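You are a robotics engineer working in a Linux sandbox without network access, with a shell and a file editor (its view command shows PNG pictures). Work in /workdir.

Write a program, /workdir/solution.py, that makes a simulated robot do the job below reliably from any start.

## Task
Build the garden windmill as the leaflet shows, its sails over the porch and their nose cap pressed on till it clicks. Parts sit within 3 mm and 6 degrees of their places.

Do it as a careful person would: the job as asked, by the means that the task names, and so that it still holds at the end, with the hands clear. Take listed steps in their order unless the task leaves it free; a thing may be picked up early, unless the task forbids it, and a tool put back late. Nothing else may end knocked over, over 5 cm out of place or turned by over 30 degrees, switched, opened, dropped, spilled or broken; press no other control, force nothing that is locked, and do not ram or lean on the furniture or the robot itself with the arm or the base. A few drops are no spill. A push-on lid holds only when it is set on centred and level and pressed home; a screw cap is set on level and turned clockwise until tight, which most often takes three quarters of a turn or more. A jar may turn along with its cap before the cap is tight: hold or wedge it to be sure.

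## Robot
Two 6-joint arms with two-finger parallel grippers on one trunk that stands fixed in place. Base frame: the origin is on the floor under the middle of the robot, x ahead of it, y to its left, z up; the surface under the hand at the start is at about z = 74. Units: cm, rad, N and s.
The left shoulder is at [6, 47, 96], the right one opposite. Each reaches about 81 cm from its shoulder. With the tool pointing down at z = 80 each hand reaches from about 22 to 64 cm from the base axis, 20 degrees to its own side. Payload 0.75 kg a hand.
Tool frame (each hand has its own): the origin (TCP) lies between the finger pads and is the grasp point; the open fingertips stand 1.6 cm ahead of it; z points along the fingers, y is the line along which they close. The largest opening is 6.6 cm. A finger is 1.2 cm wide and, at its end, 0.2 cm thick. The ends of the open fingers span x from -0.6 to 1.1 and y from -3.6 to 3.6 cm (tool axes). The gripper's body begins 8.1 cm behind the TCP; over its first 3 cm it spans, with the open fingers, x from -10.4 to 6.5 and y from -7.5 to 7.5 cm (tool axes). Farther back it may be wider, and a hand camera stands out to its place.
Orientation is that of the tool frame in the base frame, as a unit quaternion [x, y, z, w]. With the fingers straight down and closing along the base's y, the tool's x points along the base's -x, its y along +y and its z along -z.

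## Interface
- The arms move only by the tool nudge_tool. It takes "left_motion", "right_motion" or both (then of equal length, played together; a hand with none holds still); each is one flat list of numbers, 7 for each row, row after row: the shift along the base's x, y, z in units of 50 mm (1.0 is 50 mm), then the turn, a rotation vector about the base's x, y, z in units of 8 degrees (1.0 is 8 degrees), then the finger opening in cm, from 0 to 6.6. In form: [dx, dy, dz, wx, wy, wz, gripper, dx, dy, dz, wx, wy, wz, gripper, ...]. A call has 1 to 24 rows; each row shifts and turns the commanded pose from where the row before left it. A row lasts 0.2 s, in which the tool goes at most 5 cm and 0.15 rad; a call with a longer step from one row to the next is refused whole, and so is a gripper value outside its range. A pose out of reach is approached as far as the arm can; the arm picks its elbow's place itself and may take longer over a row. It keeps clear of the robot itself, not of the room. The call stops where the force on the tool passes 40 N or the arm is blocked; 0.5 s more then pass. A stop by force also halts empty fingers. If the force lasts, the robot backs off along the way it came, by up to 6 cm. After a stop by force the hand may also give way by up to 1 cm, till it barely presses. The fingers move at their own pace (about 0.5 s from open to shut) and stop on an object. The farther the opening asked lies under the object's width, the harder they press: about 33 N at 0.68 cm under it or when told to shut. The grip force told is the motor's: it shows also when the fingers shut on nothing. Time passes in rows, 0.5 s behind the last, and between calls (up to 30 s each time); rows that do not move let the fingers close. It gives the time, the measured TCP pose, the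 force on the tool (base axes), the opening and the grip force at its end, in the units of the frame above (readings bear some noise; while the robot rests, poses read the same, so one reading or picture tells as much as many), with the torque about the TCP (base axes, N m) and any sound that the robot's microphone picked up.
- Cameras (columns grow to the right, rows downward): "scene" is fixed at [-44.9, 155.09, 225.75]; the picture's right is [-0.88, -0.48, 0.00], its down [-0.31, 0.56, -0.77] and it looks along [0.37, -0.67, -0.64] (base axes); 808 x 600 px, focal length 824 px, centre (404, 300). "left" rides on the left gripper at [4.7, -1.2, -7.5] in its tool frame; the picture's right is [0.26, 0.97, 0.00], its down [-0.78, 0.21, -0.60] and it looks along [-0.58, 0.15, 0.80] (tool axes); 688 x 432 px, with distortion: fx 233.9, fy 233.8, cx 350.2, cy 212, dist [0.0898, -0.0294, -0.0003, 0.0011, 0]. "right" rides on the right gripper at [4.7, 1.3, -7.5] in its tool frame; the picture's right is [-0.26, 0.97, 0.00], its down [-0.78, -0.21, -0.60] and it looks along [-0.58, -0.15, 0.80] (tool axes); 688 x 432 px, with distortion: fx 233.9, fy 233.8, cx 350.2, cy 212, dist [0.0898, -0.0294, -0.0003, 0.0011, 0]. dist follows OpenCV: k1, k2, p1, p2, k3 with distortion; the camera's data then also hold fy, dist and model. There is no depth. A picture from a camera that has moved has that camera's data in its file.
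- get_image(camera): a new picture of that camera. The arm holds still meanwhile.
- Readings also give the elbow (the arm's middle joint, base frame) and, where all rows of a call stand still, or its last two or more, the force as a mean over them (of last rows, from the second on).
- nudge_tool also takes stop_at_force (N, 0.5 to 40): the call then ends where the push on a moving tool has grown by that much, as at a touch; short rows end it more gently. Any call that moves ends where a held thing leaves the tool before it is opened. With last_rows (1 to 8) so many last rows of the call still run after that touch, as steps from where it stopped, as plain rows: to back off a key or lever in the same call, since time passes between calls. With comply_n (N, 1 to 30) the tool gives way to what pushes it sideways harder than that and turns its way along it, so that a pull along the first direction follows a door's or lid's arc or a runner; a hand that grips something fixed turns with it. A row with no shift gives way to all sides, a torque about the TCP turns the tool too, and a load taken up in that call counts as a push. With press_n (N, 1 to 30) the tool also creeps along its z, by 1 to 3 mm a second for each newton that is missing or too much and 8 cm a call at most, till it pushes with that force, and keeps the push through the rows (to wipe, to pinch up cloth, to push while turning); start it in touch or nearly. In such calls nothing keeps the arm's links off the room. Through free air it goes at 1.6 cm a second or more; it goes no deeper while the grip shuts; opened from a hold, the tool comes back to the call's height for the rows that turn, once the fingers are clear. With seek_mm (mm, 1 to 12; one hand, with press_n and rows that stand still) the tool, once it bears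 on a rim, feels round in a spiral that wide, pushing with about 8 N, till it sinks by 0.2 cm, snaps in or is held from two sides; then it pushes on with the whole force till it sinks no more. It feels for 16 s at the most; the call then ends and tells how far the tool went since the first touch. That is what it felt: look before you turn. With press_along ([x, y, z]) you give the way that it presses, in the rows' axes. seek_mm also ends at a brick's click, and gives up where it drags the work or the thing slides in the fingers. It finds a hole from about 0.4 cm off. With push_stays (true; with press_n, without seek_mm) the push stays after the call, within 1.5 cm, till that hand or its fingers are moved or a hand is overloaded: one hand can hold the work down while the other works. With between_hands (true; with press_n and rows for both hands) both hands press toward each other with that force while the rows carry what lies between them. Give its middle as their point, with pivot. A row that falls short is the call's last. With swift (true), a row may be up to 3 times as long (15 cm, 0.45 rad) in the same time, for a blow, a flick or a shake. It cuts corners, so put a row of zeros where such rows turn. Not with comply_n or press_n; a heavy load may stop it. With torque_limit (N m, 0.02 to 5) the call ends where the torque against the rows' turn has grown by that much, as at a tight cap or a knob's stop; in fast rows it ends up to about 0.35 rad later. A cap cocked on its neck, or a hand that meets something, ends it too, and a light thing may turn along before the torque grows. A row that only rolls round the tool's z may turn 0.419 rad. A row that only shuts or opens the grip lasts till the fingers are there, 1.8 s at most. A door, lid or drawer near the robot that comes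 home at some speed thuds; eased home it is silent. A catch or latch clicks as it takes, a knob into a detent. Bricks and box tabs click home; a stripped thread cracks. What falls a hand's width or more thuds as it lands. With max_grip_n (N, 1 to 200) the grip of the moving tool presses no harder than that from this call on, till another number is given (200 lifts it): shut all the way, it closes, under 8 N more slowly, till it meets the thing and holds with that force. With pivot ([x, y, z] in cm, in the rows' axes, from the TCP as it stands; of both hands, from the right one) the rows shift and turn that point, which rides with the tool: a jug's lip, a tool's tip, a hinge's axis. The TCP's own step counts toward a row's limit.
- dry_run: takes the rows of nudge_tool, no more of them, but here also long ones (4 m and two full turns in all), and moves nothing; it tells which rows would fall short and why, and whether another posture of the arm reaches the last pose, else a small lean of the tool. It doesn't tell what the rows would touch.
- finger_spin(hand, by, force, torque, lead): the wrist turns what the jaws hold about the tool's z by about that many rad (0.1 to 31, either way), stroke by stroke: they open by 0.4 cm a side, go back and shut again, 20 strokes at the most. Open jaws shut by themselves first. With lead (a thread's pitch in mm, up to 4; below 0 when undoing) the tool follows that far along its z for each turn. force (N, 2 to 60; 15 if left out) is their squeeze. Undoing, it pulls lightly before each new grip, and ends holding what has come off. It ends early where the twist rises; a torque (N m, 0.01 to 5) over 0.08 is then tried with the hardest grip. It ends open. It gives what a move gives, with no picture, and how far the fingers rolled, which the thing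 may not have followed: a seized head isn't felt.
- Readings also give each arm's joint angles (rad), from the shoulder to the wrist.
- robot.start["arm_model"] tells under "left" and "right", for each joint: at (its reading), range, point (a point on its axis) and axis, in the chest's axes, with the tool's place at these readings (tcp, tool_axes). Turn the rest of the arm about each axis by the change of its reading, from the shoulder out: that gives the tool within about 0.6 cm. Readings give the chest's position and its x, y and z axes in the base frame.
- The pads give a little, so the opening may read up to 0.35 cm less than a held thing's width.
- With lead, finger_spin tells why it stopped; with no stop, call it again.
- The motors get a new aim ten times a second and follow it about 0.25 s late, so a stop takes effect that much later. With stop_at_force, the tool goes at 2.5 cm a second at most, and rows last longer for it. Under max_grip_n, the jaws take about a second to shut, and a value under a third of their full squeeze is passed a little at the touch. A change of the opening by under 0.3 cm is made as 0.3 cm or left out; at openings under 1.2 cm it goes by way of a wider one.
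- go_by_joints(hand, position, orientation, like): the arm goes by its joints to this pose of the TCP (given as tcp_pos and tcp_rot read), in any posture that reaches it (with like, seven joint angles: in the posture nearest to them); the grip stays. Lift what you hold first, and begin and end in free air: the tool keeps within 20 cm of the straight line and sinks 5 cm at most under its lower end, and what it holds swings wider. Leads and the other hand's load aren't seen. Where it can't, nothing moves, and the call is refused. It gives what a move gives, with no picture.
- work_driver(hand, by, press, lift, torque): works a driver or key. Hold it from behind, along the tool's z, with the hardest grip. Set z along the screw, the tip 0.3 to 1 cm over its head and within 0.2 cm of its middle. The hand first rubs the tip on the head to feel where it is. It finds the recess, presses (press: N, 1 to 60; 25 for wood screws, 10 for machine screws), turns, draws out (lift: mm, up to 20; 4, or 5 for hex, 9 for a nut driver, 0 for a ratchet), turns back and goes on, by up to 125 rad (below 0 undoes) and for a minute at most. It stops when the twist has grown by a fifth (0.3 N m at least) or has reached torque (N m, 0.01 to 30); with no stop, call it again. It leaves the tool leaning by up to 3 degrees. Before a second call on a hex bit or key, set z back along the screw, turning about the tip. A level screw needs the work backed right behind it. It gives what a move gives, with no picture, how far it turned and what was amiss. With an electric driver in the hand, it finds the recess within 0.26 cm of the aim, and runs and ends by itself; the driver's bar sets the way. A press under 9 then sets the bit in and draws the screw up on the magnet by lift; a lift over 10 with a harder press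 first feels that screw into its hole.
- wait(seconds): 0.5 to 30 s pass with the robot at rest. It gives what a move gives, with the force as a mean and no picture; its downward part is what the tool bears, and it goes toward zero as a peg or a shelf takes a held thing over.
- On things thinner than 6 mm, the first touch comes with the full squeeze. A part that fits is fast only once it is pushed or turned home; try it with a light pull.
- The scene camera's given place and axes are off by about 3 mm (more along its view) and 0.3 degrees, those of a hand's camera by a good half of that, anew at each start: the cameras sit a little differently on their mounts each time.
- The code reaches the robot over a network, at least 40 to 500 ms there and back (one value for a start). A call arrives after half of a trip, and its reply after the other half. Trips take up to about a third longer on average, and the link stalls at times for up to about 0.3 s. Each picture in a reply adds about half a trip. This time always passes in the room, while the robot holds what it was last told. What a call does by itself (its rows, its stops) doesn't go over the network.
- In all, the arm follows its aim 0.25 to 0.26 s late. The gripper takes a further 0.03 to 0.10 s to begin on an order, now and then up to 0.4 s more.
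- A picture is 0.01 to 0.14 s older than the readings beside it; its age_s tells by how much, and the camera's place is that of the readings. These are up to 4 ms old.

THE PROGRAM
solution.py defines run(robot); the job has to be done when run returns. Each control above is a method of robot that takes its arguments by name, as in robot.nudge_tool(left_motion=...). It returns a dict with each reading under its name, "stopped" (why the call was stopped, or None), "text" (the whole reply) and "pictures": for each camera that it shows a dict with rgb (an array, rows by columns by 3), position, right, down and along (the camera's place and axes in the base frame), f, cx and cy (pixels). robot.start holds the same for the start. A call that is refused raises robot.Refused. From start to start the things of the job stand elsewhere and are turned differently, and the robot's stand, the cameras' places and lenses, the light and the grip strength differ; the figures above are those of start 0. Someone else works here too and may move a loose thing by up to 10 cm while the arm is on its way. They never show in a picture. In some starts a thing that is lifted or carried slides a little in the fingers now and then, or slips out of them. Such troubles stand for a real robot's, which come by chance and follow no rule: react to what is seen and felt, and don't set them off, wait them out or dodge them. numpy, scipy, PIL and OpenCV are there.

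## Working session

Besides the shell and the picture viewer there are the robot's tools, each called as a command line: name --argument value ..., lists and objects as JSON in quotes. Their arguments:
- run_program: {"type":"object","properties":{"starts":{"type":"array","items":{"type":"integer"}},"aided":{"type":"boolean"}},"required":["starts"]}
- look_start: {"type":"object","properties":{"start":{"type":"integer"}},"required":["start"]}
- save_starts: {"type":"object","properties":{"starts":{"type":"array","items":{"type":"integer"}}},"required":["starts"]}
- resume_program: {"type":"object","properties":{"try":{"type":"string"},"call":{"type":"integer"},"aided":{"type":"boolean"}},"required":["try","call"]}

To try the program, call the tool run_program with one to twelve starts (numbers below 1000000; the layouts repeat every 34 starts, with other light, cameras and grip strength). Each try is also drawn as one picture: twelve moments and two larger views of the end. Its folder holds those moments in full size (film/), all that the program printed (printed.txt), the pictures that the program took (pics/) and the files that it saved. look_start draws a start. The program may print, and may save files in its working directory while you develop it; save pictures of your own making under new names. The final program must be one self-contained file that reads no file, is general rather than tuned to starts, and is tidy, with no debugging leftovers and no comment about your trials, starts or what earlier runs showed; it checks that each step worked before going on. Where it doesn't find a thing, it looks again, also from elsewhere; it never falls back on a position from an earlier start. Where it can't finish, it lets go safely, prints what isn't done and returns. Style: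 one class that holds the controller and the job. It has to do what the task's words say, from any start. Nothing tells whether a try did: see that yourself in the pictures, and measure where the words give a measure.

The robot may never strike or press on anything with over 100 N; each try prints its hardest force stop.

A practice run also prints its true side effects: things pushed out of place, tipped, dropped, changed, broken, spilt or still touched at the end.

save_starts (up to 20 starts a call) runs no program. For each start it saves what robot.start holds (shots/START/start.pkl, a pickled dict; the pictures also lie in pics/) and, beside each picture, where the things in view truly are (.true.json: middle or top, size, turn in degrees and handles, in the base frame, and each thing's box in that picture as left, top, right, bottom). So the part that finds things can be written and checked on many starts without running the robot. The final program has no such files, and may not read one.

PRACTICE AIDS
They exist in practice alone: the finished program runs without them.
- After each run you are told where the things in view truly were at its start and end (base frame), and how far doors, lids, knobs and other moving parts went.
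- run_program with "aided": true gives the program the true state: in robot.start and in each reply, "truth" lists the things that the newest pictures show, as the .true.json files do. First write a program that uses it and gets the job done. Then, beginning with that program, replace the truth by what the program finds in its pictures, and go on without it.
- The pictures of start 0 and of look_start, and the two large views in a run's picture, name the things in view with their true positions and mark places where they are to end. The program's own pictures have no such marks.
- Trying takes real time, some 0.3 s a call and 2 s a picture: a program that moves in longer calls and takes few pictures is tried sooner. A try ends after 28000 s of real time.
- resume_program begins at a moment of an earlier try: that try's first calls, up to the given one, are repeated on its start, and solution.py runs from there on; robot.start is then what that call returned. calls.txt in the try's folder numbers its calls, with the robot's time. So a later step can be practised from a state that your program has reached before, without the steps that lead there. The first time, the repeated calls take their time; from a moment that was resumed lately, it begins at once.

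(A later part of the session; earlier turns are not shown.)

run_program --starts '[48,49,50,51,52,53,54,55,56,57,58,59]'

```text
start 48: the program ran to its end; ended at 1229 s after 949 calls; force stops 0; side effects: none; picture: runs/037_start48/film.png
truly, at the start (base frame, cm): windmill foot middle [52.0, -3.1, 77.6], turned -99.0 degrees; porch middle [51.0, 25.4, 75.9], turned -30.0 degrees; stage deck middle [64.7, 13.1, 75.6], turned -101.0 degrees; white railing middle [38.5, 20.9, 76.6], turned -106.0 degrees; white railing middle [36.6, 14.2, 76.6], turned -106.0 degrees; white railing middle [41.8, 20.0, 76.6], turned -106.0 degrees; white railing middle [39.8, 13.3, 76.6], turned -106.0 degrees; white railing middle [45.1, 19.0, 76.6], turned -106.0 degrees; white railing middle [43.1, 12.3, 76.6], turned -106.0 degrees; white railing middle [48.3, 18.1, 76.6], turned -106.0 degrees; white railing middle [46.3, 11.3, 76.6], turned -106.0 degrees; large thatched storey middle [74.9, 31.0, 76.9], turned -105.0 degrees; medium thatched storey middle [59.1, 32.9, 76.8], turned -72.0 degrees; small thatched storey middle [49.5, 42.2, 76.7], turned -96.0 degrees; green cap floor middle [34.7, -4.1, 75.3], turned -73.0 degrees; windshaft middle [34.8, -29.6, 80.0], turned -115.0 degrees
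truly, at the end (base frame, cm): windmill foot middle [36.4, -6.4, 77.6], turned -3.0 degrees; stage deck middle [36.4, -6.4, 81.4], turned 177.0 degrees; white railing middle [41.5, -12.1, 82.2], turned -138.0 degrees; white railing middle [44.1, -6.7, 82.2], turned -93.0 degrees; white railing middle [42.1, -1.2, 82.2], turned -48.0 degrees; white railing middle [36.7, 1.4, 82.2], turned -3.0 degrees; white railing middle [31.3, -0.6, 82.2], turned -138.0 degrees; white railing middle [28.7, -5.9, 82.2], turned -93.0 degrees; white railing middle [30.7, -11.6, 82.2], turned -48.0 degrees; large thatched storey middle [36.4, -6.4, 84.5], turned 177.0 degrees; medium thatched storey middle [36.4, -6.4, 88.8], turned -93.0 degrees; small thatched storey middle [36.4, -6.4, 92.9], turned -92.0 degrees; green cap floor middle [36.4, -6.3, 95.5], turned 0.0 degrees; cap roof middle [36.4, -6.3, 98.0], turned -1.0 degrees; cream sail pair middle [36.4, -11.6, 96.8], turned -179.0 degrees; red sail pair middle [36.4, -12.8, 96.8], turned 79.0 degrees
The windmill is built and its nose cap has clicked.

start 49: the program ran to its end; ended at 1512 s after 1147 calls; force stops 0; side effects: none; picture: runs/037_start49/film.png
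truly, at the start (base frame, cm): windmill foot middle [55.6, -3.9, 77.6], turned 12.0 degrees; porch middle [41.1, -10.2, 75.9], turned -160.0 degrees; stage deck middle [55.9, 19.5, 75.6], turned 173.0 degrees; white railing middle [34.0, 26.7, 76.6], turned -133.0 degrees; white railing middle [29.2, 21.6, 76.6], turned -133.0 degrees; white railing middle [36.5, 24.4, 76.6], turned -133.0 degrees; white railing middle [31.7, 19.3, 76.6], turned -133.0 degrees; white railing middle [39.0, 22.1, 76.6], turned -133.0 degrees; white railing middle [34.2, 17.0, 76.6], turned -133.0 degrees; white railing middle [41.5, 19.7, 76.6], turned -133.0 degrees; white railing middle [36.7, 14.6, 76.6], turned -133.0 degrees; large thatched storey middle [61.7, 38.3, 76.9], turned -172.0 degrees; medium thatched storey middle [47.3, 51.1, 76.8], turned 42.0 degrees; small thatched storey middle [31.8, 46.6, 76.7], turned 27.0 degrees; green cap floor middle [30.7, 0.9, 75.3], turned 24.0 degrees; windshaft middle [30.8, -38.6, 80.0], turned -87.0 degrees
truly, at the end (base frame, cm): windmill foot middle [43.7, 0.3, 77.6], turned -4.0 degrees; stage deck middle [43.7, 0.3, 81.4], turned 86.0 degrees; white railing middle [37.9, -4.8, 82.2], turned -49.0 degrees; white railing middle [36.0, 0.8, 82.2], turned 86.0 degrees; white railing middle [38.7, 6.1, 82.2], turned -139.0 degrees; white railing middle [44.2, 8.0, 82.2], turned 176.0 degrees; white railing middle [49.5, 5.4, 82.2], turned -49.0 degrees; white railing middle [51.4, -0.2, 82.2], turned -94.0 degrees; white railing middle [48.8, -5.5, 82.2], turned -139.0 degrees; large thatched storey middle [43.8, 0.3, 84.5], turned 86.0 degrees; medium thatched storey middle [43.8, 0.3, 88.8], turned 176.0 degrees; small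 thatched storey middle [43.8, 0.4, 92.9], turned 87.0 degrees; green cap floor middle [43.8, 0.5, 95.5], turned -3.0 degrees; cap roof middle [43.8, 0.4, 98.0], turned -3.0 degrees; cream sail pair middle [43.4, -4.8, 96.8], turned -4.0 degrees; red sail pair middle [43.3, -6.0, 96.8], turned -103.0 degrees
The windmill is built and its nose cap has clicked.

start 50: the program ran to its end; ended at 1529 s after 1380 calls; force stops 0; side effects: none; picture: runs/037_start50/film.png
truly, at the start (base frame, cm): windmill foot middle [49.8, -6.5, 77.6], turned 172.0 degrees; porch middle [31.7, 3.0, 75.9], turned -151.0 degrees; stage deck middle [63.1, 11.9, 75.6], turned -109.0 degrees; white railing middle [35.5, 17.4, 76.6], turned -104.0 degrees; white railing middle [33.8, 10.6, 76.6], turned -104.0 degrees; white railing middle [38.8, 16.6, 76.6], turned -104.0 degrees; white railing middle [37.1, 9.8, 76.6], turned -104.0 degrees; white railing middle [42.1, 15.8, 76.6], turned -104.0 degrees; white railing middle [40.4, 9.0, 76.6], turned -104.0 degrees; white railing middle [45.4, 15.0, 76.6], turned -104.0 degrees; white railing middle [43.7, 8.2, 76.6], turned -104.0 degrees; large thatched storey middle [74.3, 35.0, 76.9], turned -66.0 degrees; medium thatched storey middle [50.6, 35.9, 76.8], turned 3.0 degrees; small thatched storey middle [39.0, 30.4, 76.7], turned -100.0 degrees; green cap floor middle [34.1, -14.6, 75.3], turned -110.0 degrees; windshaft middle [31.8, -44.0, 80.0], turned -99.0 degrees
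truly, at the end (base frame, cm): windmill foot middle [36.3, -7.3, 77.6], turned 6.0 degrees; stage deck middle [36.4, -7.2, 81.4], turned -174.0 degrees; white railing middle [42.4, -12.1, 82.2], turned -129.0 degrees; white railing middle [44.0, -6.4, 82.2], turned -85.0 degrees; white railing middle [41.3, -1.3, 82.2], turned -39.0 degrees; white railing middle [35.7, 0.4, 82.2], turned 6.0 degrees; white railing middle [30.4, -2.4, 82.2], turned -129.0 degrees; white railing middle [28.7, -7.9, 82.2], turned -84.0 degrees; white railing middle [31.5, -13.1, 82.2], turned -39.0 degrees; large thatched storey middle [36.4, -7.2, 84.5], turned -174.0 degrees; medium thatched storey middle [36.4, -7.2, 88.8], turned 6.0 degrees; small thatched storey middle [36.4, -7.1, 92.9], turned 96.0 degrees; green cap floor middle [36.5, -7.0, 95.5], turned 7.0 degrees; cap roof middle [36.5, -7.0, 98.0], turned 7.0 degrees; cream sail pair middle [37.1, -12.3, 96.8], turned 7.0 degrees; red sail pair middle [37.3, -13.5, 96.8], turned -93.0 degrees
The windmill is built and its nose cap has clicked.

start 51: the program ran to its end; ended at 1394 s after 1147 calls; force stops 0; side effects: none; picture: runs/037_start51/film.png
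truly, at the start (base frame, cm): windmill foot middle [58.9, -8.4, 77.6], turned 58.0 degrees; porch middle [32.5, -22.8, 75.9], turned -154.0 degrees; stage deck middle [60.3, 15.4, 75.6], turned -93.0 degrees; white railing middle [32.8, 19.5, 76.6], turned -93.0 degrees; white railing middle [32.5, 12.5, 76.6], turned -93.0 degrees; white railing middle [36.2, 19.3, 76.6], turned -93.0 degrees; white railing middle [35.9, 12.3, 76.6], turned -93.0 degrees; white railing middle [39.6, 19.2, 76.6], turned -93.0 degrees; white railing middle [39.3, 12.2, 76.6], turned -93.0 degrees; white railing middle [43.0, 19.0, 76.6], turned -93.0 degrees; white railing middle [42.7, 12.0, 76.6], turned -93.0 degrees; large thatched storey middle [52.5, 42.4, 76.9], turned -91.0 degrees; medium thatched storey middle [47.4, 31.7, 76.8], turned -89.0 degrees; small thatched storey middle [33.6, 33.6, 76.7], turned -33.0 degrees; green cap floor middle [36.1, -10.9, 75.3], turned -2.0 degrees; windshaft middle [37.4, -47.6, 80.0], turned -106.0 degrees
truly, at the end (base frame, cm): windmill foot middle [35.0, -6.1, 77.6], turned -69.0 degrees; stage deck middle [35.0, -6.1, 81.4], turned -158.0 degrees; white railing middle [27.9, -3.1, 82.2], turned 67.0 degrees; white railing middle [32.0, 1.0, 82.2], turned -158.0 degrees; white railing middle [38.0, 1.0, 82.2], turned 157.0 degrees; white railing middle [42.1, -3.2, 82.2], turned 112.0 degrees; white railing middle [42.1, -9.1, 82.2], turned 67.0 degrees; white railing middle [31.9, -13.2, 82.2], turned -23.0 degrees; white railing middle [27.8, -9.0, 82.2], turned -68.0 degrees; large thatched storey middle [35.0, -6.1, 84.5], turned -68.0 degrees; medium thatched storey middle [35.0, -6.0, 88.8], turned 112.0 degrees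; small thatched storey middle [35.0, -6.0, 92.9], turned 22.0 degrees; green cap floor middle [35.1, -5.9, 95.5], turned -68.0 degrees; windshaft middle [32.8, -6.8, 96.8], turned -68.0 degrees; cap roof middle [35.2, -5.8, 98.0], turned -68.0 degrees; cream sail pair middle [30.2, -7.8, 96.8], turned 112.0 degrees
The windmill is built and its nose cap has clicked.

start 52: the program ran to its end; ended at 1822 s after 1100 calls; force stops 0; side effects: none; picture: runs/037_start52/film.png
truly, at the start (base frame, cm): windmill foot middle [50.2, -5.1, 77.6], turned -75.0 degrees; porch middle [36.6, -15.6, 75.9], turned -87.0 degrees; stage deck middle [55.2, 14.8, 75.6], turned -80.0 degrees; white railing middle [27.4, 15.4, 76.6], turned -93.0 degrees; white railing middle [27.0, 8.4, 76.6], turned -93.0 degrees; white railing middle [30.8, 15.2, 76.6], turned -93.0 degrees; white railing middle [30.4, 8.2, 76.6], turned -93.0 degrees; white railing middle [34.2, 15.0, 76.6], turned -93.0 degrees; white railing middle [33.8, 8.0, 76.6], turned -93.0 degrees; white railing middle [37.6, 14.8, 76.6], turned -93.0 degrees; white railing middle [37.2, 7.8, 76.6], turned -93.0 degrees; large thatched storey middle [59.6, 35.3, 76.9], turned 153.0 degrees; medium thatched storey middle [36.6, 31.6, 76.8], turned 106.0 degrees; small thatched storey middle [26.8, 28.0, 76.7], turned 95.0 degrees; green cap floor middle [36.4, -27.1, 75.3], turned 167.0 degrees; windshaft middle [52.9, -49.4, 80.0], turned -96.0 degrees
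truly, at the end (base frame, cm): windmill foot middle [35.7, -6.9, 77.6], turned 14.0 degrees; stage deck middle [35.7, -6.9, 81.4], turned -165.0 degrees; white railing middle [31.7, -13.6, 82.2], turned 150.0 degrees; white railing middle [28.2, -8.9, 82.2], turned -75.0 degrees; white railing middle [29.0, -3.0, 82.2], turned 59.0 degrees; white railing middle [33.7, 0.5, 82.2], turned -166.0 degrees; white railing middle [39.5, -0.3, 82.2], turned 150.0 degrees; white railing middle [43.1, -4.9, 82.2], turned -75.0 degrees; white railing middle [42.4, -10.8, 82.2], turned 60.0 degrees; white railing middle [37.6, -14.4, 82.2], turned -165.0 degrees; large thatched storey middle [35.7, -6.9, 84.5], turned 105.0 degrees; medium thatched storey middle [35.7, -6.8, 88.8], turned -165.0 degrees; small thatched storey middle [35.8, -6.8, 92.9], turned -165.0 degrees; green cap floor middle [35.8, -6.6, 95.5], turned 15.0 degrees; windshaft middle [36.4, -9.0, 96.8], turned -165.0 degrees; cap roof middle [35.7, -6.6, 98.0], turned 15.0 degrees
The windmill is built and its nose cap has clicked.

start 53: the program ran to its end; ended at 708 s after 603 calls; force stops 0; side effects: none; picture: runs/037_start53/film.png
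truly, at the start (base frame, cm): windmill foot middle [43.0, 8.5, 77.6], turned 62.0 degrees; porch middle [37.6, 26.7, 75.9], turned 110.0 degrees; stage deck middle [49.5, 31.0, 75.6], turned -76.0 degrees; white railing middle [22.1, 29.8, 76.6], turned -78.0 degrees; white railing middle [23.6, 23.0, 76.6], turned -78.0 degrees; white railing middle [25.5, 30.5, 76.6], turned -78.0 degrees; white railing middle [26.9, 23.7, 76.6], turned -78.0 degrees; white railing middle [28.8, 31.2, 76.6], turned -78.0 degrees; white railing middle [30.2, 24.4, 76.6], turned -78.0 degrees; white railing middle [32.1, 31.9, 76.6], turned -78.0 degrees; white railing middle [33.6, 25.1, 76.6], turned -78.0 degrees; large thatched storey middle [52.5, 48.6, 76.9], turned 57.0 degrees; medium thatched storey middle [35.3, 50.7, 76.8], turned 164.0 degrees; small thatched storey middle [22.7, 48.8, 76.7], turned -30.0 degrees; green cap floor middle [57.0, -33.5, 75.3], turned 88.0 degrees; windshaft middle [40.2, -26.9, 80.0], turned -100.0 degrees
truly, at the end (base frame, cm): windmill foot middle [33.1, 8.4, 77.6], turned 3.0 degrees; stage deck middle [33.1, 8.4, 81.4], turned 3.0 degrees; white railing middle [27.9, 2.7, 82.2], turned -41.0 degrees; white railing middle [25.4, 8.0, 82.2], turned -87.0 degrees; white railing middle [27.3, 13.5, 82.2], turned -131.0 degrees; white railing middle [32.6, 16.1, 82.2], turned 3.0 degrees; white railing middle [38.2, 14.2, 82.2], turned -42.0 degrees; white railing middle [40.7, 8.8, 82.2], turned 94.0 degrees; white railing middle [38.8, 3.3, 82.2], turned 48.0 degrees; white railing middle [33.5, 0.7, 82.2], turned -177.0 degrees; large thatched storey middle [33.0, 8.4, 84.5], turned 4.0 degrees; medium thatched storey middle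 [33.0, 8.3, 88.8], turned 4.0 degrees; small thatched storey middle [33.1, 8.3, 92.9], turned -176.0 degrees; green cap floor middle [57.0, -33.5, 75.3], turned 88.0 degrees; windshaft middle [40.2, -26.9, 80.0], turned -100.0 degrees; cap roof middle [41.7, -39.5, 76.0], turned 28.0 degrees
Not done: floor, shaft, roof, cream, red, nose, finial.

start 54: the program ran to its end; ended at 2070 s after 1254 calls; force stops 0; side effects: none; picture: runs/037_start54/film.png
truly, at the start (base frame, cm): windmill foot middle [46.1, -1.0, 77.6], turned 22.0 degrees; porch middle [32.8, 6.1, 75.9], turned -133.0 degrees; stage deck middle [48.9, 20.2, 75.6], turned -100.0 degrees; white railing middle [21.7, 21.8, 76.6], turned -77.0 degrees; white railing middle [23.4, 15.0, 76.6], turned -77.0 degrees; white railing middle [25.0, 22.6, 76.6], turned -77.0 degrees; white railing middle [26.7, 15.8, 76.6], turned -77.0 degrees; white railing middle [28.3, 23.4, 76.6], turned -77.0 degrees; white railing middle [30.0, 16.5, 76.6], turned -77.0 degrees; white railing middle [31.6, 24.1, 76.6], turned -77.0 degrees; white railing middle [33.3, 17.3, 76.6], turned -77.0 degrees; large thatched storey middle [55.8, 38.8, 76.9], turned -27.0 degrees; medium thatched storey middle [39.6, 51.1, 76.8], turned 27.0 degrees; small thatched storey middle [40.6, 36.0, 76.7], turned 54.0 degrees; green cap floor middle [29.7, -12.5, 75.3], turned -65.0 degrees; windshaft middle [34.8, -36.9, 80.0], turned -73.0 degrees
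truly, at the end (base frame, cm): windmill foot middle [30.1, -1.1, 77.6], turned 101.0 degrees; stage deck middle [30.0, -1.1, 81.4], turned -169.0 degrees; white railing middle [25.8, -7.5, 82.2], turned 146.0 degrees; white railing middle [22.5, -2.6, 82.2], turned -79.0 degrees; white railing middle [23.6, 3.1, 82.2], turned 56.0 degrees; white railing middle [28.5, 6.4, 82.2], turned -169.0 degrees; white railing middle [34.3, 5.3, 82.2], turned -34.0 degrees; white railing middle [37.6, 0.4, 82.2], turned 101.0 degrees; white railing middle [36.4, -5.4, 82.2], turned 56.0 degrees; large thatched storey middle [30.1, -1.1, 84.5], turned -79.0 degrees; medium thatched storey middle [30.1, -1.0, 88.8], turned -169.0 degrees; small thatched storey middle [30.1, -1.0, 92.9], turned 101.0 degrees; green cap floor middle [30.0, -0.9, 95.5], turned 11.0 degrees; cap roof middle [30.0, -0.9, 98.0], turned 11.0 degrees; cream sail pair middle [30.9, -6.1, 96.8], turned 8.0 degrees; red sail pair middle [31.1, -7.2, 96.8], turned 93.0 degrees
The windmill is built and its nose cap has clicked.

start 55: the program ran to its end; ended at 1320 s after 1088 calls; force stops 0; side effects: none; picture: runs/037_start55/film.png
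truly, at the start (base frame, cm): windmill foot middle [55.3, -6.5, 77.6], turned -94.0 degrees; porch middle [44.6, 5.9, 75.9], turned 40.0 degrees; stage deck middle [59.7, 19.9, 75.6], turned -148.0 degrees; white railing middle [26.6, 13.4, 76.6], turned -92.0 degrees; white railing middle [26.3, 6.4, 76.6], turned -92.0 degrees; white railing middle [30.0, 13.3, 76.6], turned -92.0 degrees; white railing middle [29.7, 6.3, 76.6], turned -92.0 degrees; white railing middle [33.4, 13.1, 76.6], turned -92.0 degrees; white railing middle [33.1, 6.1, 76.6], turned -92.0 degrees; white railing middle [36.8, 13.0, 76.6], turned -92.0 degrees; white railing middle [36.5, 6.0, 76.6], turned -92.0 degrees; large thatched storey middle [55.8, 38.1, 76.9], turned -74.0 degrees; medium thatched storey middle [33.1, 26.3, 76.8], turned -83.0 degrees; small thatched storey middle [36.3, 43.0, 76.7], turned 66.0 degrees; green cap floor middle [30.5, -25.0, 75.3], turned 111.0 degrees; windshaft middle [38.2, -39.9, 80.0], turned -80.0 degrees
truly, at the end (base frame, cm): windmill foot middle [40.8, -7.6, 77.6], turned -2.0 degrees; stage deck middle [40.8, -7.6, 81.4], turned 88.0 degrees; white railing middle [40.6, -15.3, 82.2], turned 178.0 degrees; white railing middle [46.1, -13.2, 82.2], turned -137.0 degrees; white railing middle [48.5, -7.8, 82.2], turned -92.0 degrees; white railing middle [46.4, -2.3, 82.2], turned 134.0 degrees; white railing middle [41.0, 0.1, 82.2], turned 178.0 degrees; white railing middle [35.5, -2.0, 82.2], turned -137.0 degrees; white railing middle [33.1, -7.3, 82.2], turned 88.0 degrees; white railing middle [35.2, -12.9, 82.2], turned -46.0 degrees; large thatched storey middle [40.8, -7.6, 84.5], turned -91.0 degrees; medium thatched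 storey middle [40.8, -7.6, 88.8], turned 0.0 degrees; small thatched storey middle [40.8, -7.6, 92.9], turned 91.0 degrees; green cap floor middle [40.8, -7.5, 95.5], turned 2.0 degrees; cap roof middle [40.9, -7.5, 98.0], turned 2.0 degrees; cream sail pair middle [41.1, -12.8, 96.8], turned 1.0 degrees
The windmill is built and its nose cap has clicked.

start 56: the program ran to its end; ended at 1577 s after 1114 calls; force stops 0; side effects: none; picture: runs/037_start56/film.png
truly, at the start (base frame, cm): windmill foot middle [60.6, -8.5, 77.6], turned -81.0 degrees; porch middle [43.2, -16.2, 75.9], turned -154.0 degrees; stage deck middle [70.5, 13.2, 75.6], turned -104.0 degrees; white railing middle [39.1, 17.0, 76.6], turned -102.0 degrees; white railing middle [37.6, 10.2, 76.6], turned -102.0 degrees; white railing middle [42.4, 16.3, 76.6], turned -102.0 degrees; white railing middle [40.9, 9.4, 76.6], turned -102.0 degrees; white railing middle [45.7, 15.5, 76.6], turned -102.0 degrees; white railing middle [44.2, 8.7, 76.6], turned -102.0 degrees; white railing middle [49.0, 14.8, 76.6], turned -102.0 degrees; white railing middle [47.5, 8.0, 76.6], turned -102.0 degrees; large thatched storey middle [75.5, 28.5, 76.9], turned 154.0 degrees; medium thatched storey middle [61.0, 34.1, 76.8], turned -172.0 degrees; small thatched storey middle [45.8, 26.5, 76.7], turned 51.0 degrees; green cap floor middle [33.8, -17.2, 75.3], turned 168.0 degrees; windshaft middle [31.2, -46.4, 80.0], turned -107.0 degrees
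truly, at the end (base frame, cm): windmill foot middle [38.7, -7.0, 77.6], turned -6.0 degrees; stage deck middle [38.7, -7.0, 81.4], turned 174.0 degrees; white railing middle [37.9, -14.7, 82.2], turned 174.0 degrees; white railing middle [43.6, -12.9, 82.2], turned -141.0 degrees; white railing middle [46.3, -7.7, 82.2], turned -96.0 degrees; white railing middle [44.7, -2.2, 82.2], turned -51.0 degrees; white railing middle [39.4, 0.7, 82.2], turned -6.0 degrees; white railing middle [33.8, -1.1, 82.2], turned -141.0 degrees; white railing middle [31.0, -6.2, 82.2], turned -96.0 degrees; white railing middle [32.7, -11.8, 82.2], turned -51.0 degrees; large thatched storey middle [38.7, -7.0, 84.5], turned 85.0 degrees; medium thatched storey middle [38.8, -6.9, 88.8], turned 175.0 degrees; small thatched storey middle [38.8, -6.9, 92.9], turned -95.0 degrees; green cap floor middle [38.9, -6.8, 95.5], turned -5.0 degrees; cap roof middle [38.9, -6.7, 98.0], turned -5.0 degrees; cream sail pair middle [38.5, -12.0, 96.8], turned 174.0 degrees
The windmill is built and its nose cap has clicked.

start 57: the program ran to its end; ended at 1659 s after 1218 calls; force stops 0; side effects: none; picture: runs/037_start57/film.png
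truly, at the start (base frame, cm): windmill foot middle [41.7, -1.7, 77.6], turned 160.0 degrees; porch middle [21.8, -25.7, 75.9], turned 11.0 degrees; stage deck middle [47.5, 23.6, 75.6], turned -90.0 degrees; white railing middle [24.4, 21.8, 76.6], turned -79.0 degrees; white railing middle [25.7, 14.9, 76.6], turned -79.0 degrees; white railing middle [27.8, 22.4, 76.6], turned -79.0 degrees; white railing middle [29.1, 15.5, 76.6], turned -79.0 degrees; white railing middle [31.1, 23.0, 76.6], turned -79.0 degrees; white railing middle [32.4, 16.2, 76.6], turned -79.0 degrees; white railing middle [34.5, 23.7, 76.6], turned -79.0 degrees; white railing middle [35.8, 16.8, 76.6], turned -79.0 degrees; large thatched storey middle [49.6, 46.0, 76.9], turned 27.0 degrees; medium thatched storey middle [32.7, 48.8, 76.8], turned 14.0 degrees; small thatched storey middle [27.7, 34.3, 76.7], turned 7.0 degrees; green cap floor middle [29.8, -17.1, 75.3], turned -82.0 degrees; windshaft middle [30.5, -39.9, 80.0], turned -77.0 degrees
truly, at the end (base frame, cm): windmill foot middle [30.1, 2.1, 77.6], turned 22.0 degrees; stage deck middle [30.1, 2.1, 81.4], turned 23.0 degrees; white railing middle [27.4, -5.0, 82.2], turned 159.0 degrees; white railing middle [23.1, -0.9, 82.2], turned -67.0 degrees; white railing middle [23.0, 5.0, 82.2], turned -112.0 degrees; white railing middle [27.0, 9.2, 82.2], turned 23.0 degrees; white railing middle [33.0, 9.3, 82.2], turned -22.0 degrees; white railing middle [37.2, 5.2, 82.2], turned -67.0 degrees; white railing middle [37.3, -0.7, 82.2], turned 68.0 degrees; white railing middle [33.2, -4.9, 82.2], turned -157.0 degrees; large thatched storey middle [30.1, 2.2, 84.5], turned -156.0 degrees; medium thatched storey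 middle [30.1, 2.2, 88.8], turned 23.0 degrees; small thatched storey middle [30.1, 2.3, 92.9], turned -156.0 degrees; green cap floor middle [30.1, 2.4, 95.5], turned 25.0 degrees; windshaft middle [31.2, 0.1, 96.8], turned 25.0 degrees; cap roof middle [30.1, 2.4, 98.0], turned 25.0 degrees
The windmill is built and its nose cap has clicked.

start 58: the program ran to its end; ended at 1867 s after 1247 calls; force stops 0; side effects: none; picture: runs/037_start58/film.png
truly, at the start (base frame, cm): windmill foot middle [61.5, -12.1, 77.6], turned 106.0 degrees; porch middle [38.8, -15.5, 75.9], turned -87.0 degrees; stage deck middle [57.4, 6.7, 75.6], turned 13.0 degrees; white railing middle [28.1, 1.0, 76.6], turned -84.0 degrees; white railing middle [28.8, -5.9, 76.6], turned -84.0 degrees; white railing middle [31.4, 1.4, 76.6], turned -84.0 degrees; white railing middle [32.2, -5.5, 76.6], turned -84.0 degrees; white railing middle [34.8, 1.8, 76.6], turned -84.0 degrees; white railing middle [35.6, -5.2, 76.6], turned -84.0 degrees; white railing middle [38.2, 2.2, 76.6], turned -84.0 degrees; white railing middle [39.0, -4.8, 76.6], turned -84.0 degrees; large thatched storey middle [60.0, 28.4, 76.9], turned -71.0 degrees; medium thatched storey middle [38.3, 24.9, 76.8], turned -148.0 degrees; small thatched storey middle [36.3, 13.4, 76.7], turned 94.0 degrees; green cap floor middle [48.6, -16.9, 75.3], turned 26.0 degrees; windshaft middle [45.5, -59.5, 80.0], turned -97.0 degrees
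truly, at the end (base frame, cm): windmill foot middle [36.1, -19.6, 77.6], turned -2.0 degrees; stage deck middle [36.1, -19.6, 81.4], turned -2.0 degrees; white railing middle [35.9, -27.3, 82.2], turned -2.0 degrees; white railing middle [41.3, -25.2, 82.2], turned -137.0 degrees; white railing middle [43.8, -19.8, 82.2], turned -92.0 degrees; white railing middle [41.7, -14.3, 82.2], turned 133.0 degrees; white railing middle [36.3, -11.9, 82.2], turned 178.0 degrees; white railing middle [30.8, -14.0, 82.2], turned 43.0 degrees; white railing middle [28.4, -19.3, 82.2], turned 88.0 degrees; white railing middle [30.5, -24.8, 82.2], turned 133.0 degrees; large thatched storey middle [36.1, -19.5, 84.5], turned 179.0 degrees; medium thatched storey middle [36.1, -19.5, 88.8], turned 89.0 degrees; small thatched storey middle [36.1, -19.5, 92.9], turned 0.0 degrees; green cap floor middle [36.1, -19.3, 95.5], turned -1.0 degrees; cap roof middle [36.1, -19.4, 98.0], turned 0.0 degrees; cream sail pair middle [36.1, -24.6, 96.8], turned 179.0 degrees
The windmill is built and its nose cap has clicked.

start 59: the program ran to its end; ended at 1319 s after 1068 calls; force stops 0; side effects: none; picture: runs/037_start59/film.png
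truly, at the start (base frame, cm): windmill foot middle [43.3, -5.7, 77.6], turned -90.0 degrees; porch middle [60.4, -5.6, 75.9], turned 91.0 degrees; stage deck middle [53.7, 22.4, 75.6], turned -72.0 degrees; white railing middle [29.9, 16.4, 76.6], turned -87.0 degrees; white railing middle [30.2, 9.4, 76.6], turned -87.0 degrees; white railing middle [33.3, 16.6, 76.6], turned -87.0 degrees; white railing middle [33.6, 9.6, 76.6], turned -87.0 degrees; white railing middle [36.7, 16.7, 76.6], turned -87.0 degrees; white railing middle [37.0, 9.7, 76.6], turned -87.0 degrees; white railing middle [40.1, 16.9, 76.6], turned -87.0 degrees; white railing middle [40.4, 9.9, 76.6], turned -87.0 degrees; large thatched storey middle [56.6, 42.6, 76.9], turned 102.0 degrees; medium thatched storey middle [44.6, 40.5, 76.8], turned 3.0 degrees; small thatched storey middle [30.1, 28.9, 76.7], turned -141.0 degrees; green cap floor middle [59.6, -44.2, 75.3], turned 22.0 degrees; windshaft middle [50.3, -42.8, 80.0], turned -80.0 degrees
truly, at the end (base frame, cm): windmill foot middle [38.6, -6.8, 77.6], turned -11.0 degrees; stage deck middle [38.6, -6.8, 81.4], turned 170.0 degrees; white railing middle [32.3, -11.3, 82.2], turned 125.0 degrees; white railing middle [31.0, -5.5, 82.2], turned 80.0 degrees; white railing middle [34.1, -0.5, 82.2], turned 35.0 degrees; white railing middle [39.8, 0.8, 82.2], turned 170.0 degrees; white railing middle [44.9, -2.3, 82.2], turned 125.0 degrees; white railing middle [46.1, -8.1, 82.2], turned -100.0 degrees; white railing middle [42.9, -13.1, 82.2], turned 35.0 degrees; white railing middle [37.2, -14.4, 82.2], turned 170.0 degrees; large thatched storey middle [38.5, -6.8, 84.5], turned 80.0 degrees; medium thatched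 storey middle [38.5, -6.9, 88.8], turned -10.0 degrees; small thatched storey middle [38.4, -6.9, 92.9], turned -100.0 degrees; green cap floor middle [38.5, -6.8, 95.5], turned -10.0 degrees; cap roof middle [38.5, -6.9, 98.0], turned -10.0 degrees; cream sail pair middle [37.6, -12.0, 96.8], turned 170.0 degrees
The windmill is built and its nose cap has clicked.
```

```bash
cd /workdir; cat dev/tr.sh dev/at.sh; dev/tr.sh 037 | cut -c1-200
```

```text
#!/bin/sh
# tr.sh RUN [starts]: troubles
r=$1; shift; for d in /workdir/runs/${r}_start${1:-*}; do echo "## ${d##*_start}"; grep -E "TROUBLE|FAIL|Error" $d/log.txt | sed -E "s/TROUBLE Trouble with the //; s/\['.*'([a-z_<>]+)', '([a-z_]+)', '([a-z_]+)'\]/\1>\2>\3/" | awk '{k=$0; sub(/^[0-9]+ /,"",k); if(k==p){printf " %s",$1}else{printf "%s%s",(NR>1?"\n":""),substr($0,1,170)}; p=k} END{if(NR)print ""}'; done
#!/bin/sh
# at.sh RUN_START from to [grep -v pattern]
awk -v a=$2 -v b=$3 '$1+0>=a && $1+0<=b' /workdir/runs/$(echo $1 | sed 's/_/_start/')/log.txt | grep -v "stops so far" | grep -Ev "${4:-^\$}" | sed -E 's/  +/ /g; s/\[ /[/g; s/ \]/]/g' | cut -c1-${W:-150}
## 48
529 medium: the medium is not where it was. carry>take>reach_for
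## 49
82 foot: the move was cut short (stopped in row 17 (right hand): the held thing left the tool; the commanded pose is now the measured one). drive>drive>check_move
143 deck: the move was cut short (stopped in row 7 (left hand): the held thing left the tool; the commanded pose is now the measured one). drive>drive>check_move
171 deck: the move was cut short (stopped in row 5 (left hand): the held thing left the tool; the commanded pose is now the measured one). drive>drive>check_move
## 50
## 51
97 foot: the move was cut short (stopped in row 14 (right hand): the held thing left the tool; the commanded pose is now the measured one). drive>drive>check_move
201 foot: the move was cut short (stopped (right hand): the held thing left the tool; the commanded pose is now the measured one). let_go>set_aim>check_move
776 shaft: the shaft is not where it was. carry>take>reach_for
## 52
87 foot: the move was cut short (stopped in row 15 (right hand): the held thing left the tool; the commanded pose is now the measured one). drive>drive>check_move
165 foot: the move was cut short (stopped (right hand): the held thing left the tool; the commanded pose is now the measured one). let_go>set_aim>check_move
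772 shaft: the shaft is not where it was. carry>take>reach_for
1000 nose: the roof is not where it was. deliver>press_home>reach_for
## 53
593 floor: the jaws did not get round the floor. carry>take>reach_for
594 floor: a pose is out of reach. ['let_go', 'glide', 'posture'] 595 596 597 598 599 600
601 TROUBLE Trouble in taking the hands clear: a pose is out of reach. ['let_go', 'glide', 'posture'] 602 603
## 54
101 foot: the foot is not where it was. ['place_foot', 'slide_foot', 'reach_for']
122 foot: the move was cut short (stopped in row 13 (right hand): the held thing left the tool; the commanded pose is now the measured one). drive>drive>check_move
149 foot: the move was cut short (stopped in row 12 (right hand): the held thing left the tool; the commanded pose is now the measured one). drive>drive>check_move
844 shaft: the shaft is not where it was. carry>take>reach_for
1015 cream: the cream does not sit right. carry>deliver>confirm
1110 red: the red does not sit right. carry>deliver>confirm
## 55
165 foot: the move was cut short (stopped in row 19 (right hand): the held thing left the tool; the commanded pose is now the measured one). drive>drive>check_move
## 56
105 foot: the foot is not where it was. ['place_foot', 'slide_foot', 'reach_for']
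## 57
207 foot: the move was cut short (stopped (left hand): the held thing left the tool; the commanded pose is now the measured one). let_go>set_aim>check_move
770 medium: the move was cut short (stopped in row 7 (left hand): the held thing left the tool; the commanded pose is now the measured one). drive>drive>check_move
885 shaft: the shaft is not where it was. carry>take>reach_for
925 shaft: the shaft is nowhere to be seen. []
## 58
156 foot: the move was cut short (stopped in row 11 (right hand): the held thing left the tool; the commanded pose is now the measured one). drive>drive>check_move
173 foot: no hand can take the red away. ['place_foot', 'set_aside'] 173 173 173 173
204 foot: the move was cut short (stopped in row 9 (right hand): the held thing left the tool; the commanded pose is now the measured one). drive>drive>check_move
844 shaft: the shaft is not where it was. carry>take>reach_for
1108 red: the red does not sit right. carry>deliver>confirm
## 59
765 shaft: the shaft is not where it was. carry>take>reach_for
```

View /workdir/runs/037_start54/film.png

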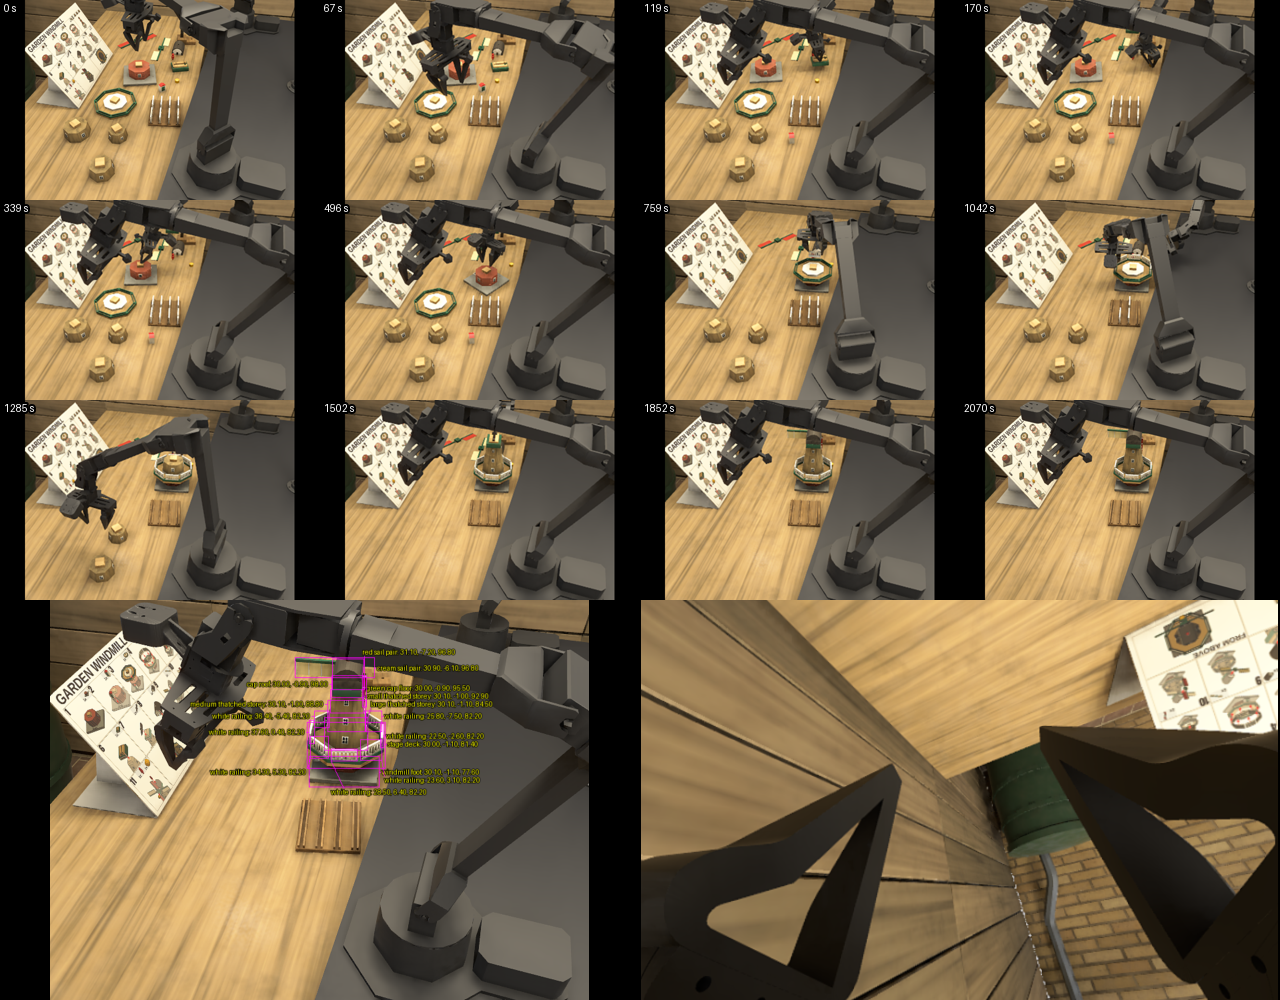

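```bash
cd /workdir && W=170 dev/at.sh 037_54 0 330 "hover|lower|held|cand|at grip|left " | grep -v "look" | cut -c1-170 | head -70; W=170 dev/at.sh 037_54 96 125
```

```text
26 facing deck [206.69 0.]
26 facing floor [0. 377.26]
26 facing large [0. 167.48]
26 facing medium [0. 207.08]
26 facing small [0. 268.26]
26 facing roof [0. 359.21]
26 facing porch [0. 60.68]
26 facing foot [326.88 0. 220.77 301.61]
26 facing roof [0. 619.41]
26 facing porch [0. 101.2]
26 facing floor [0. 376.22]
26 facing small [0. 324.3]
26 facing deck [0. 340.29]
26 facing medium [0. 321.01]
26 facing large [0. 446.25]
26 ===== site cpu 14
26 site [46.1 -1.14 0.38] [array([30. , 2. , 0.35])] ['porch', 'floor', 'nose'] 19.07
51 plan floor to None skew 0.00 right 0.63 3.70 0.17
76 plan nose to None skew 0.00 right 0.44 2.00 0.17
101 TROUBLE Trouble with the foot: the foot is not where it was. ['place_foot', 'slide_foot', 'reach_for']
105 review foot -2
112 facing foot [0. 17.96 166.14 472.13]
114 facing foot [0. 326.39 290.17 425.64]
114 ===== site cpu 66
114 site [52.9 -1.28 0.39] [array([30. , -1. , 0.35])] [] 16.24
130 review foot -2
136 facing foot [126.16 227.62 25.94 0.]
139 facing foot [389.39 0. 34.32 95.45]
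141 facing foot [0. 87.16 164.85 685.45]
141 ===== site cpu 115
141 site [45.43 -1.34 0.32] [array([30. , -1. , 0.35])] [] 15.49
157 review foot -2
165 facing foot [70.94 0. 80.28 238.57]
165 ===== site cpu 155
165 site [39.29 -1.22 -1.31] [array([30. , -1. , 0.35])] [] 15.19
175 slide [39.29 -1.22 -1.31] [-3.1 0.07 0.7] [-2.65 0.64 0.29] 3.71 [-0.13 -0. 0.01 0.43]
180 slid [-2.27 0.26 0.32]
189 slide [37.02 -0.96 -0.99] [-3.51 -0.02 0.82] [-3.08 -0.55 0.41] 3.71 [-0.01 -0.01 -0.01 0.43]
194 slid [-2.83 0.28 0.32]
202 slide [34.19 -0.68 -0.67] [-2.09 -0.16 0.66] [-1.44 -0.61 0.27] 3.65 [-0.05 -0. -0.01 0.41]
207 slid [-1.35 0.15 0.19]
215 slide [32.84 -0.53 -0.48] [-1.42 -0.24 0.54] [-1.19 -0.54 0.15] 3.62 [-0.09 -0. 0. 0.4]
220 slid [-1.17 -0.34 0.21]
228 slide [31.67 -0.87 -0.27] [-1.67 -0.13 0.77] [-1.48 -0.06 0.31] 3.83 [-0.07 0. -0. 0.47]
233 slid [-1.39 -0.49 0.27]
241 slide [30.28 -1.36 -0.] [-0.28 0.36 0.46] [-0.18 0.54 0.08] 3.57 [-0.08 0.01 -0. 0.38]
246 slid [-0.09 -0.05 0.07]
254 slide [30.19 -1.41 0.07] [-0.19 0.41 0.37] [-0.02 0.19 0.04] 3.45 [-0.04 -0.01 0. 0.32]
259 slid [-0.11 0.22 0.1]
267 slide [30.08 -1.2 0.17] [-0.08 0.2 0.24] [-0.01 -0.04 -0.03] 3.33 [-0.07 -0. 0. 0.26]
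272 slid [-0.06 -0.02 0.02]
272 site [30.02 -1.22 0.19] [] [] 9.63
272 ===== porch cpu 201
297 ===== porch cpu 202
297 plan porch to foot skew 0.00 right 1.55 2.60 0.64
329 ===== deck cpu 203
98 look right cre:71 roo:52 foo:1 nos:57
98 left nose True [0.02 0.06 0. 0. -0.01 0.]
101 look right dec:62 rac:43 rai2:42 nos:68 foo:0
101 TROUBLE Trouble with the foot: the foot is not where it was. ['place_foot', 'slide_foot', 'reach_for']
103 look right rac:51 dec:49 rai7:35 rai5:18 foo:3
105 look right dec:60 rac:34 rai2:58 por:24 sma:81 nos:64 foo:1
105 review foot -2
112 cand brick [53. -1.26] -158.54 0.54 0.43 1.00
112 cand brick [52.99 -1.29] 21.86 0.52 0.49 1.00
112 cand brick [53.02 -1.4] 21.39 0.51 0.49 1.00
112 cand brick [52.98 -1.24] -76.40 0.43 0.43 1.00
112 facing foot [0. 17.96 166.14 472.13]
114 facing foot [0. 326.39 290.17 425.64]
114 ===== site cpu 66
114 site [52.9 -1.28 0.39] [array([30. , -1. , 0.35])] [] 16.24
116 look right dec:58 red:64 lar:76 foo:47
120 look right foo:44 dec:57 red:53
120 at grip [-0.03 -0.04 0.07 -0. 0. 0.]
122 NOTE stopped in row 13 (right hand): the held thing left the tool; the commanded pose is now the measured one
122 TROUBLE Trouble with the foot: the move was cut short (stopped in row 13 (right hand): the held thing left the tool; the commanded pose is now the measured one). ['pl
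```

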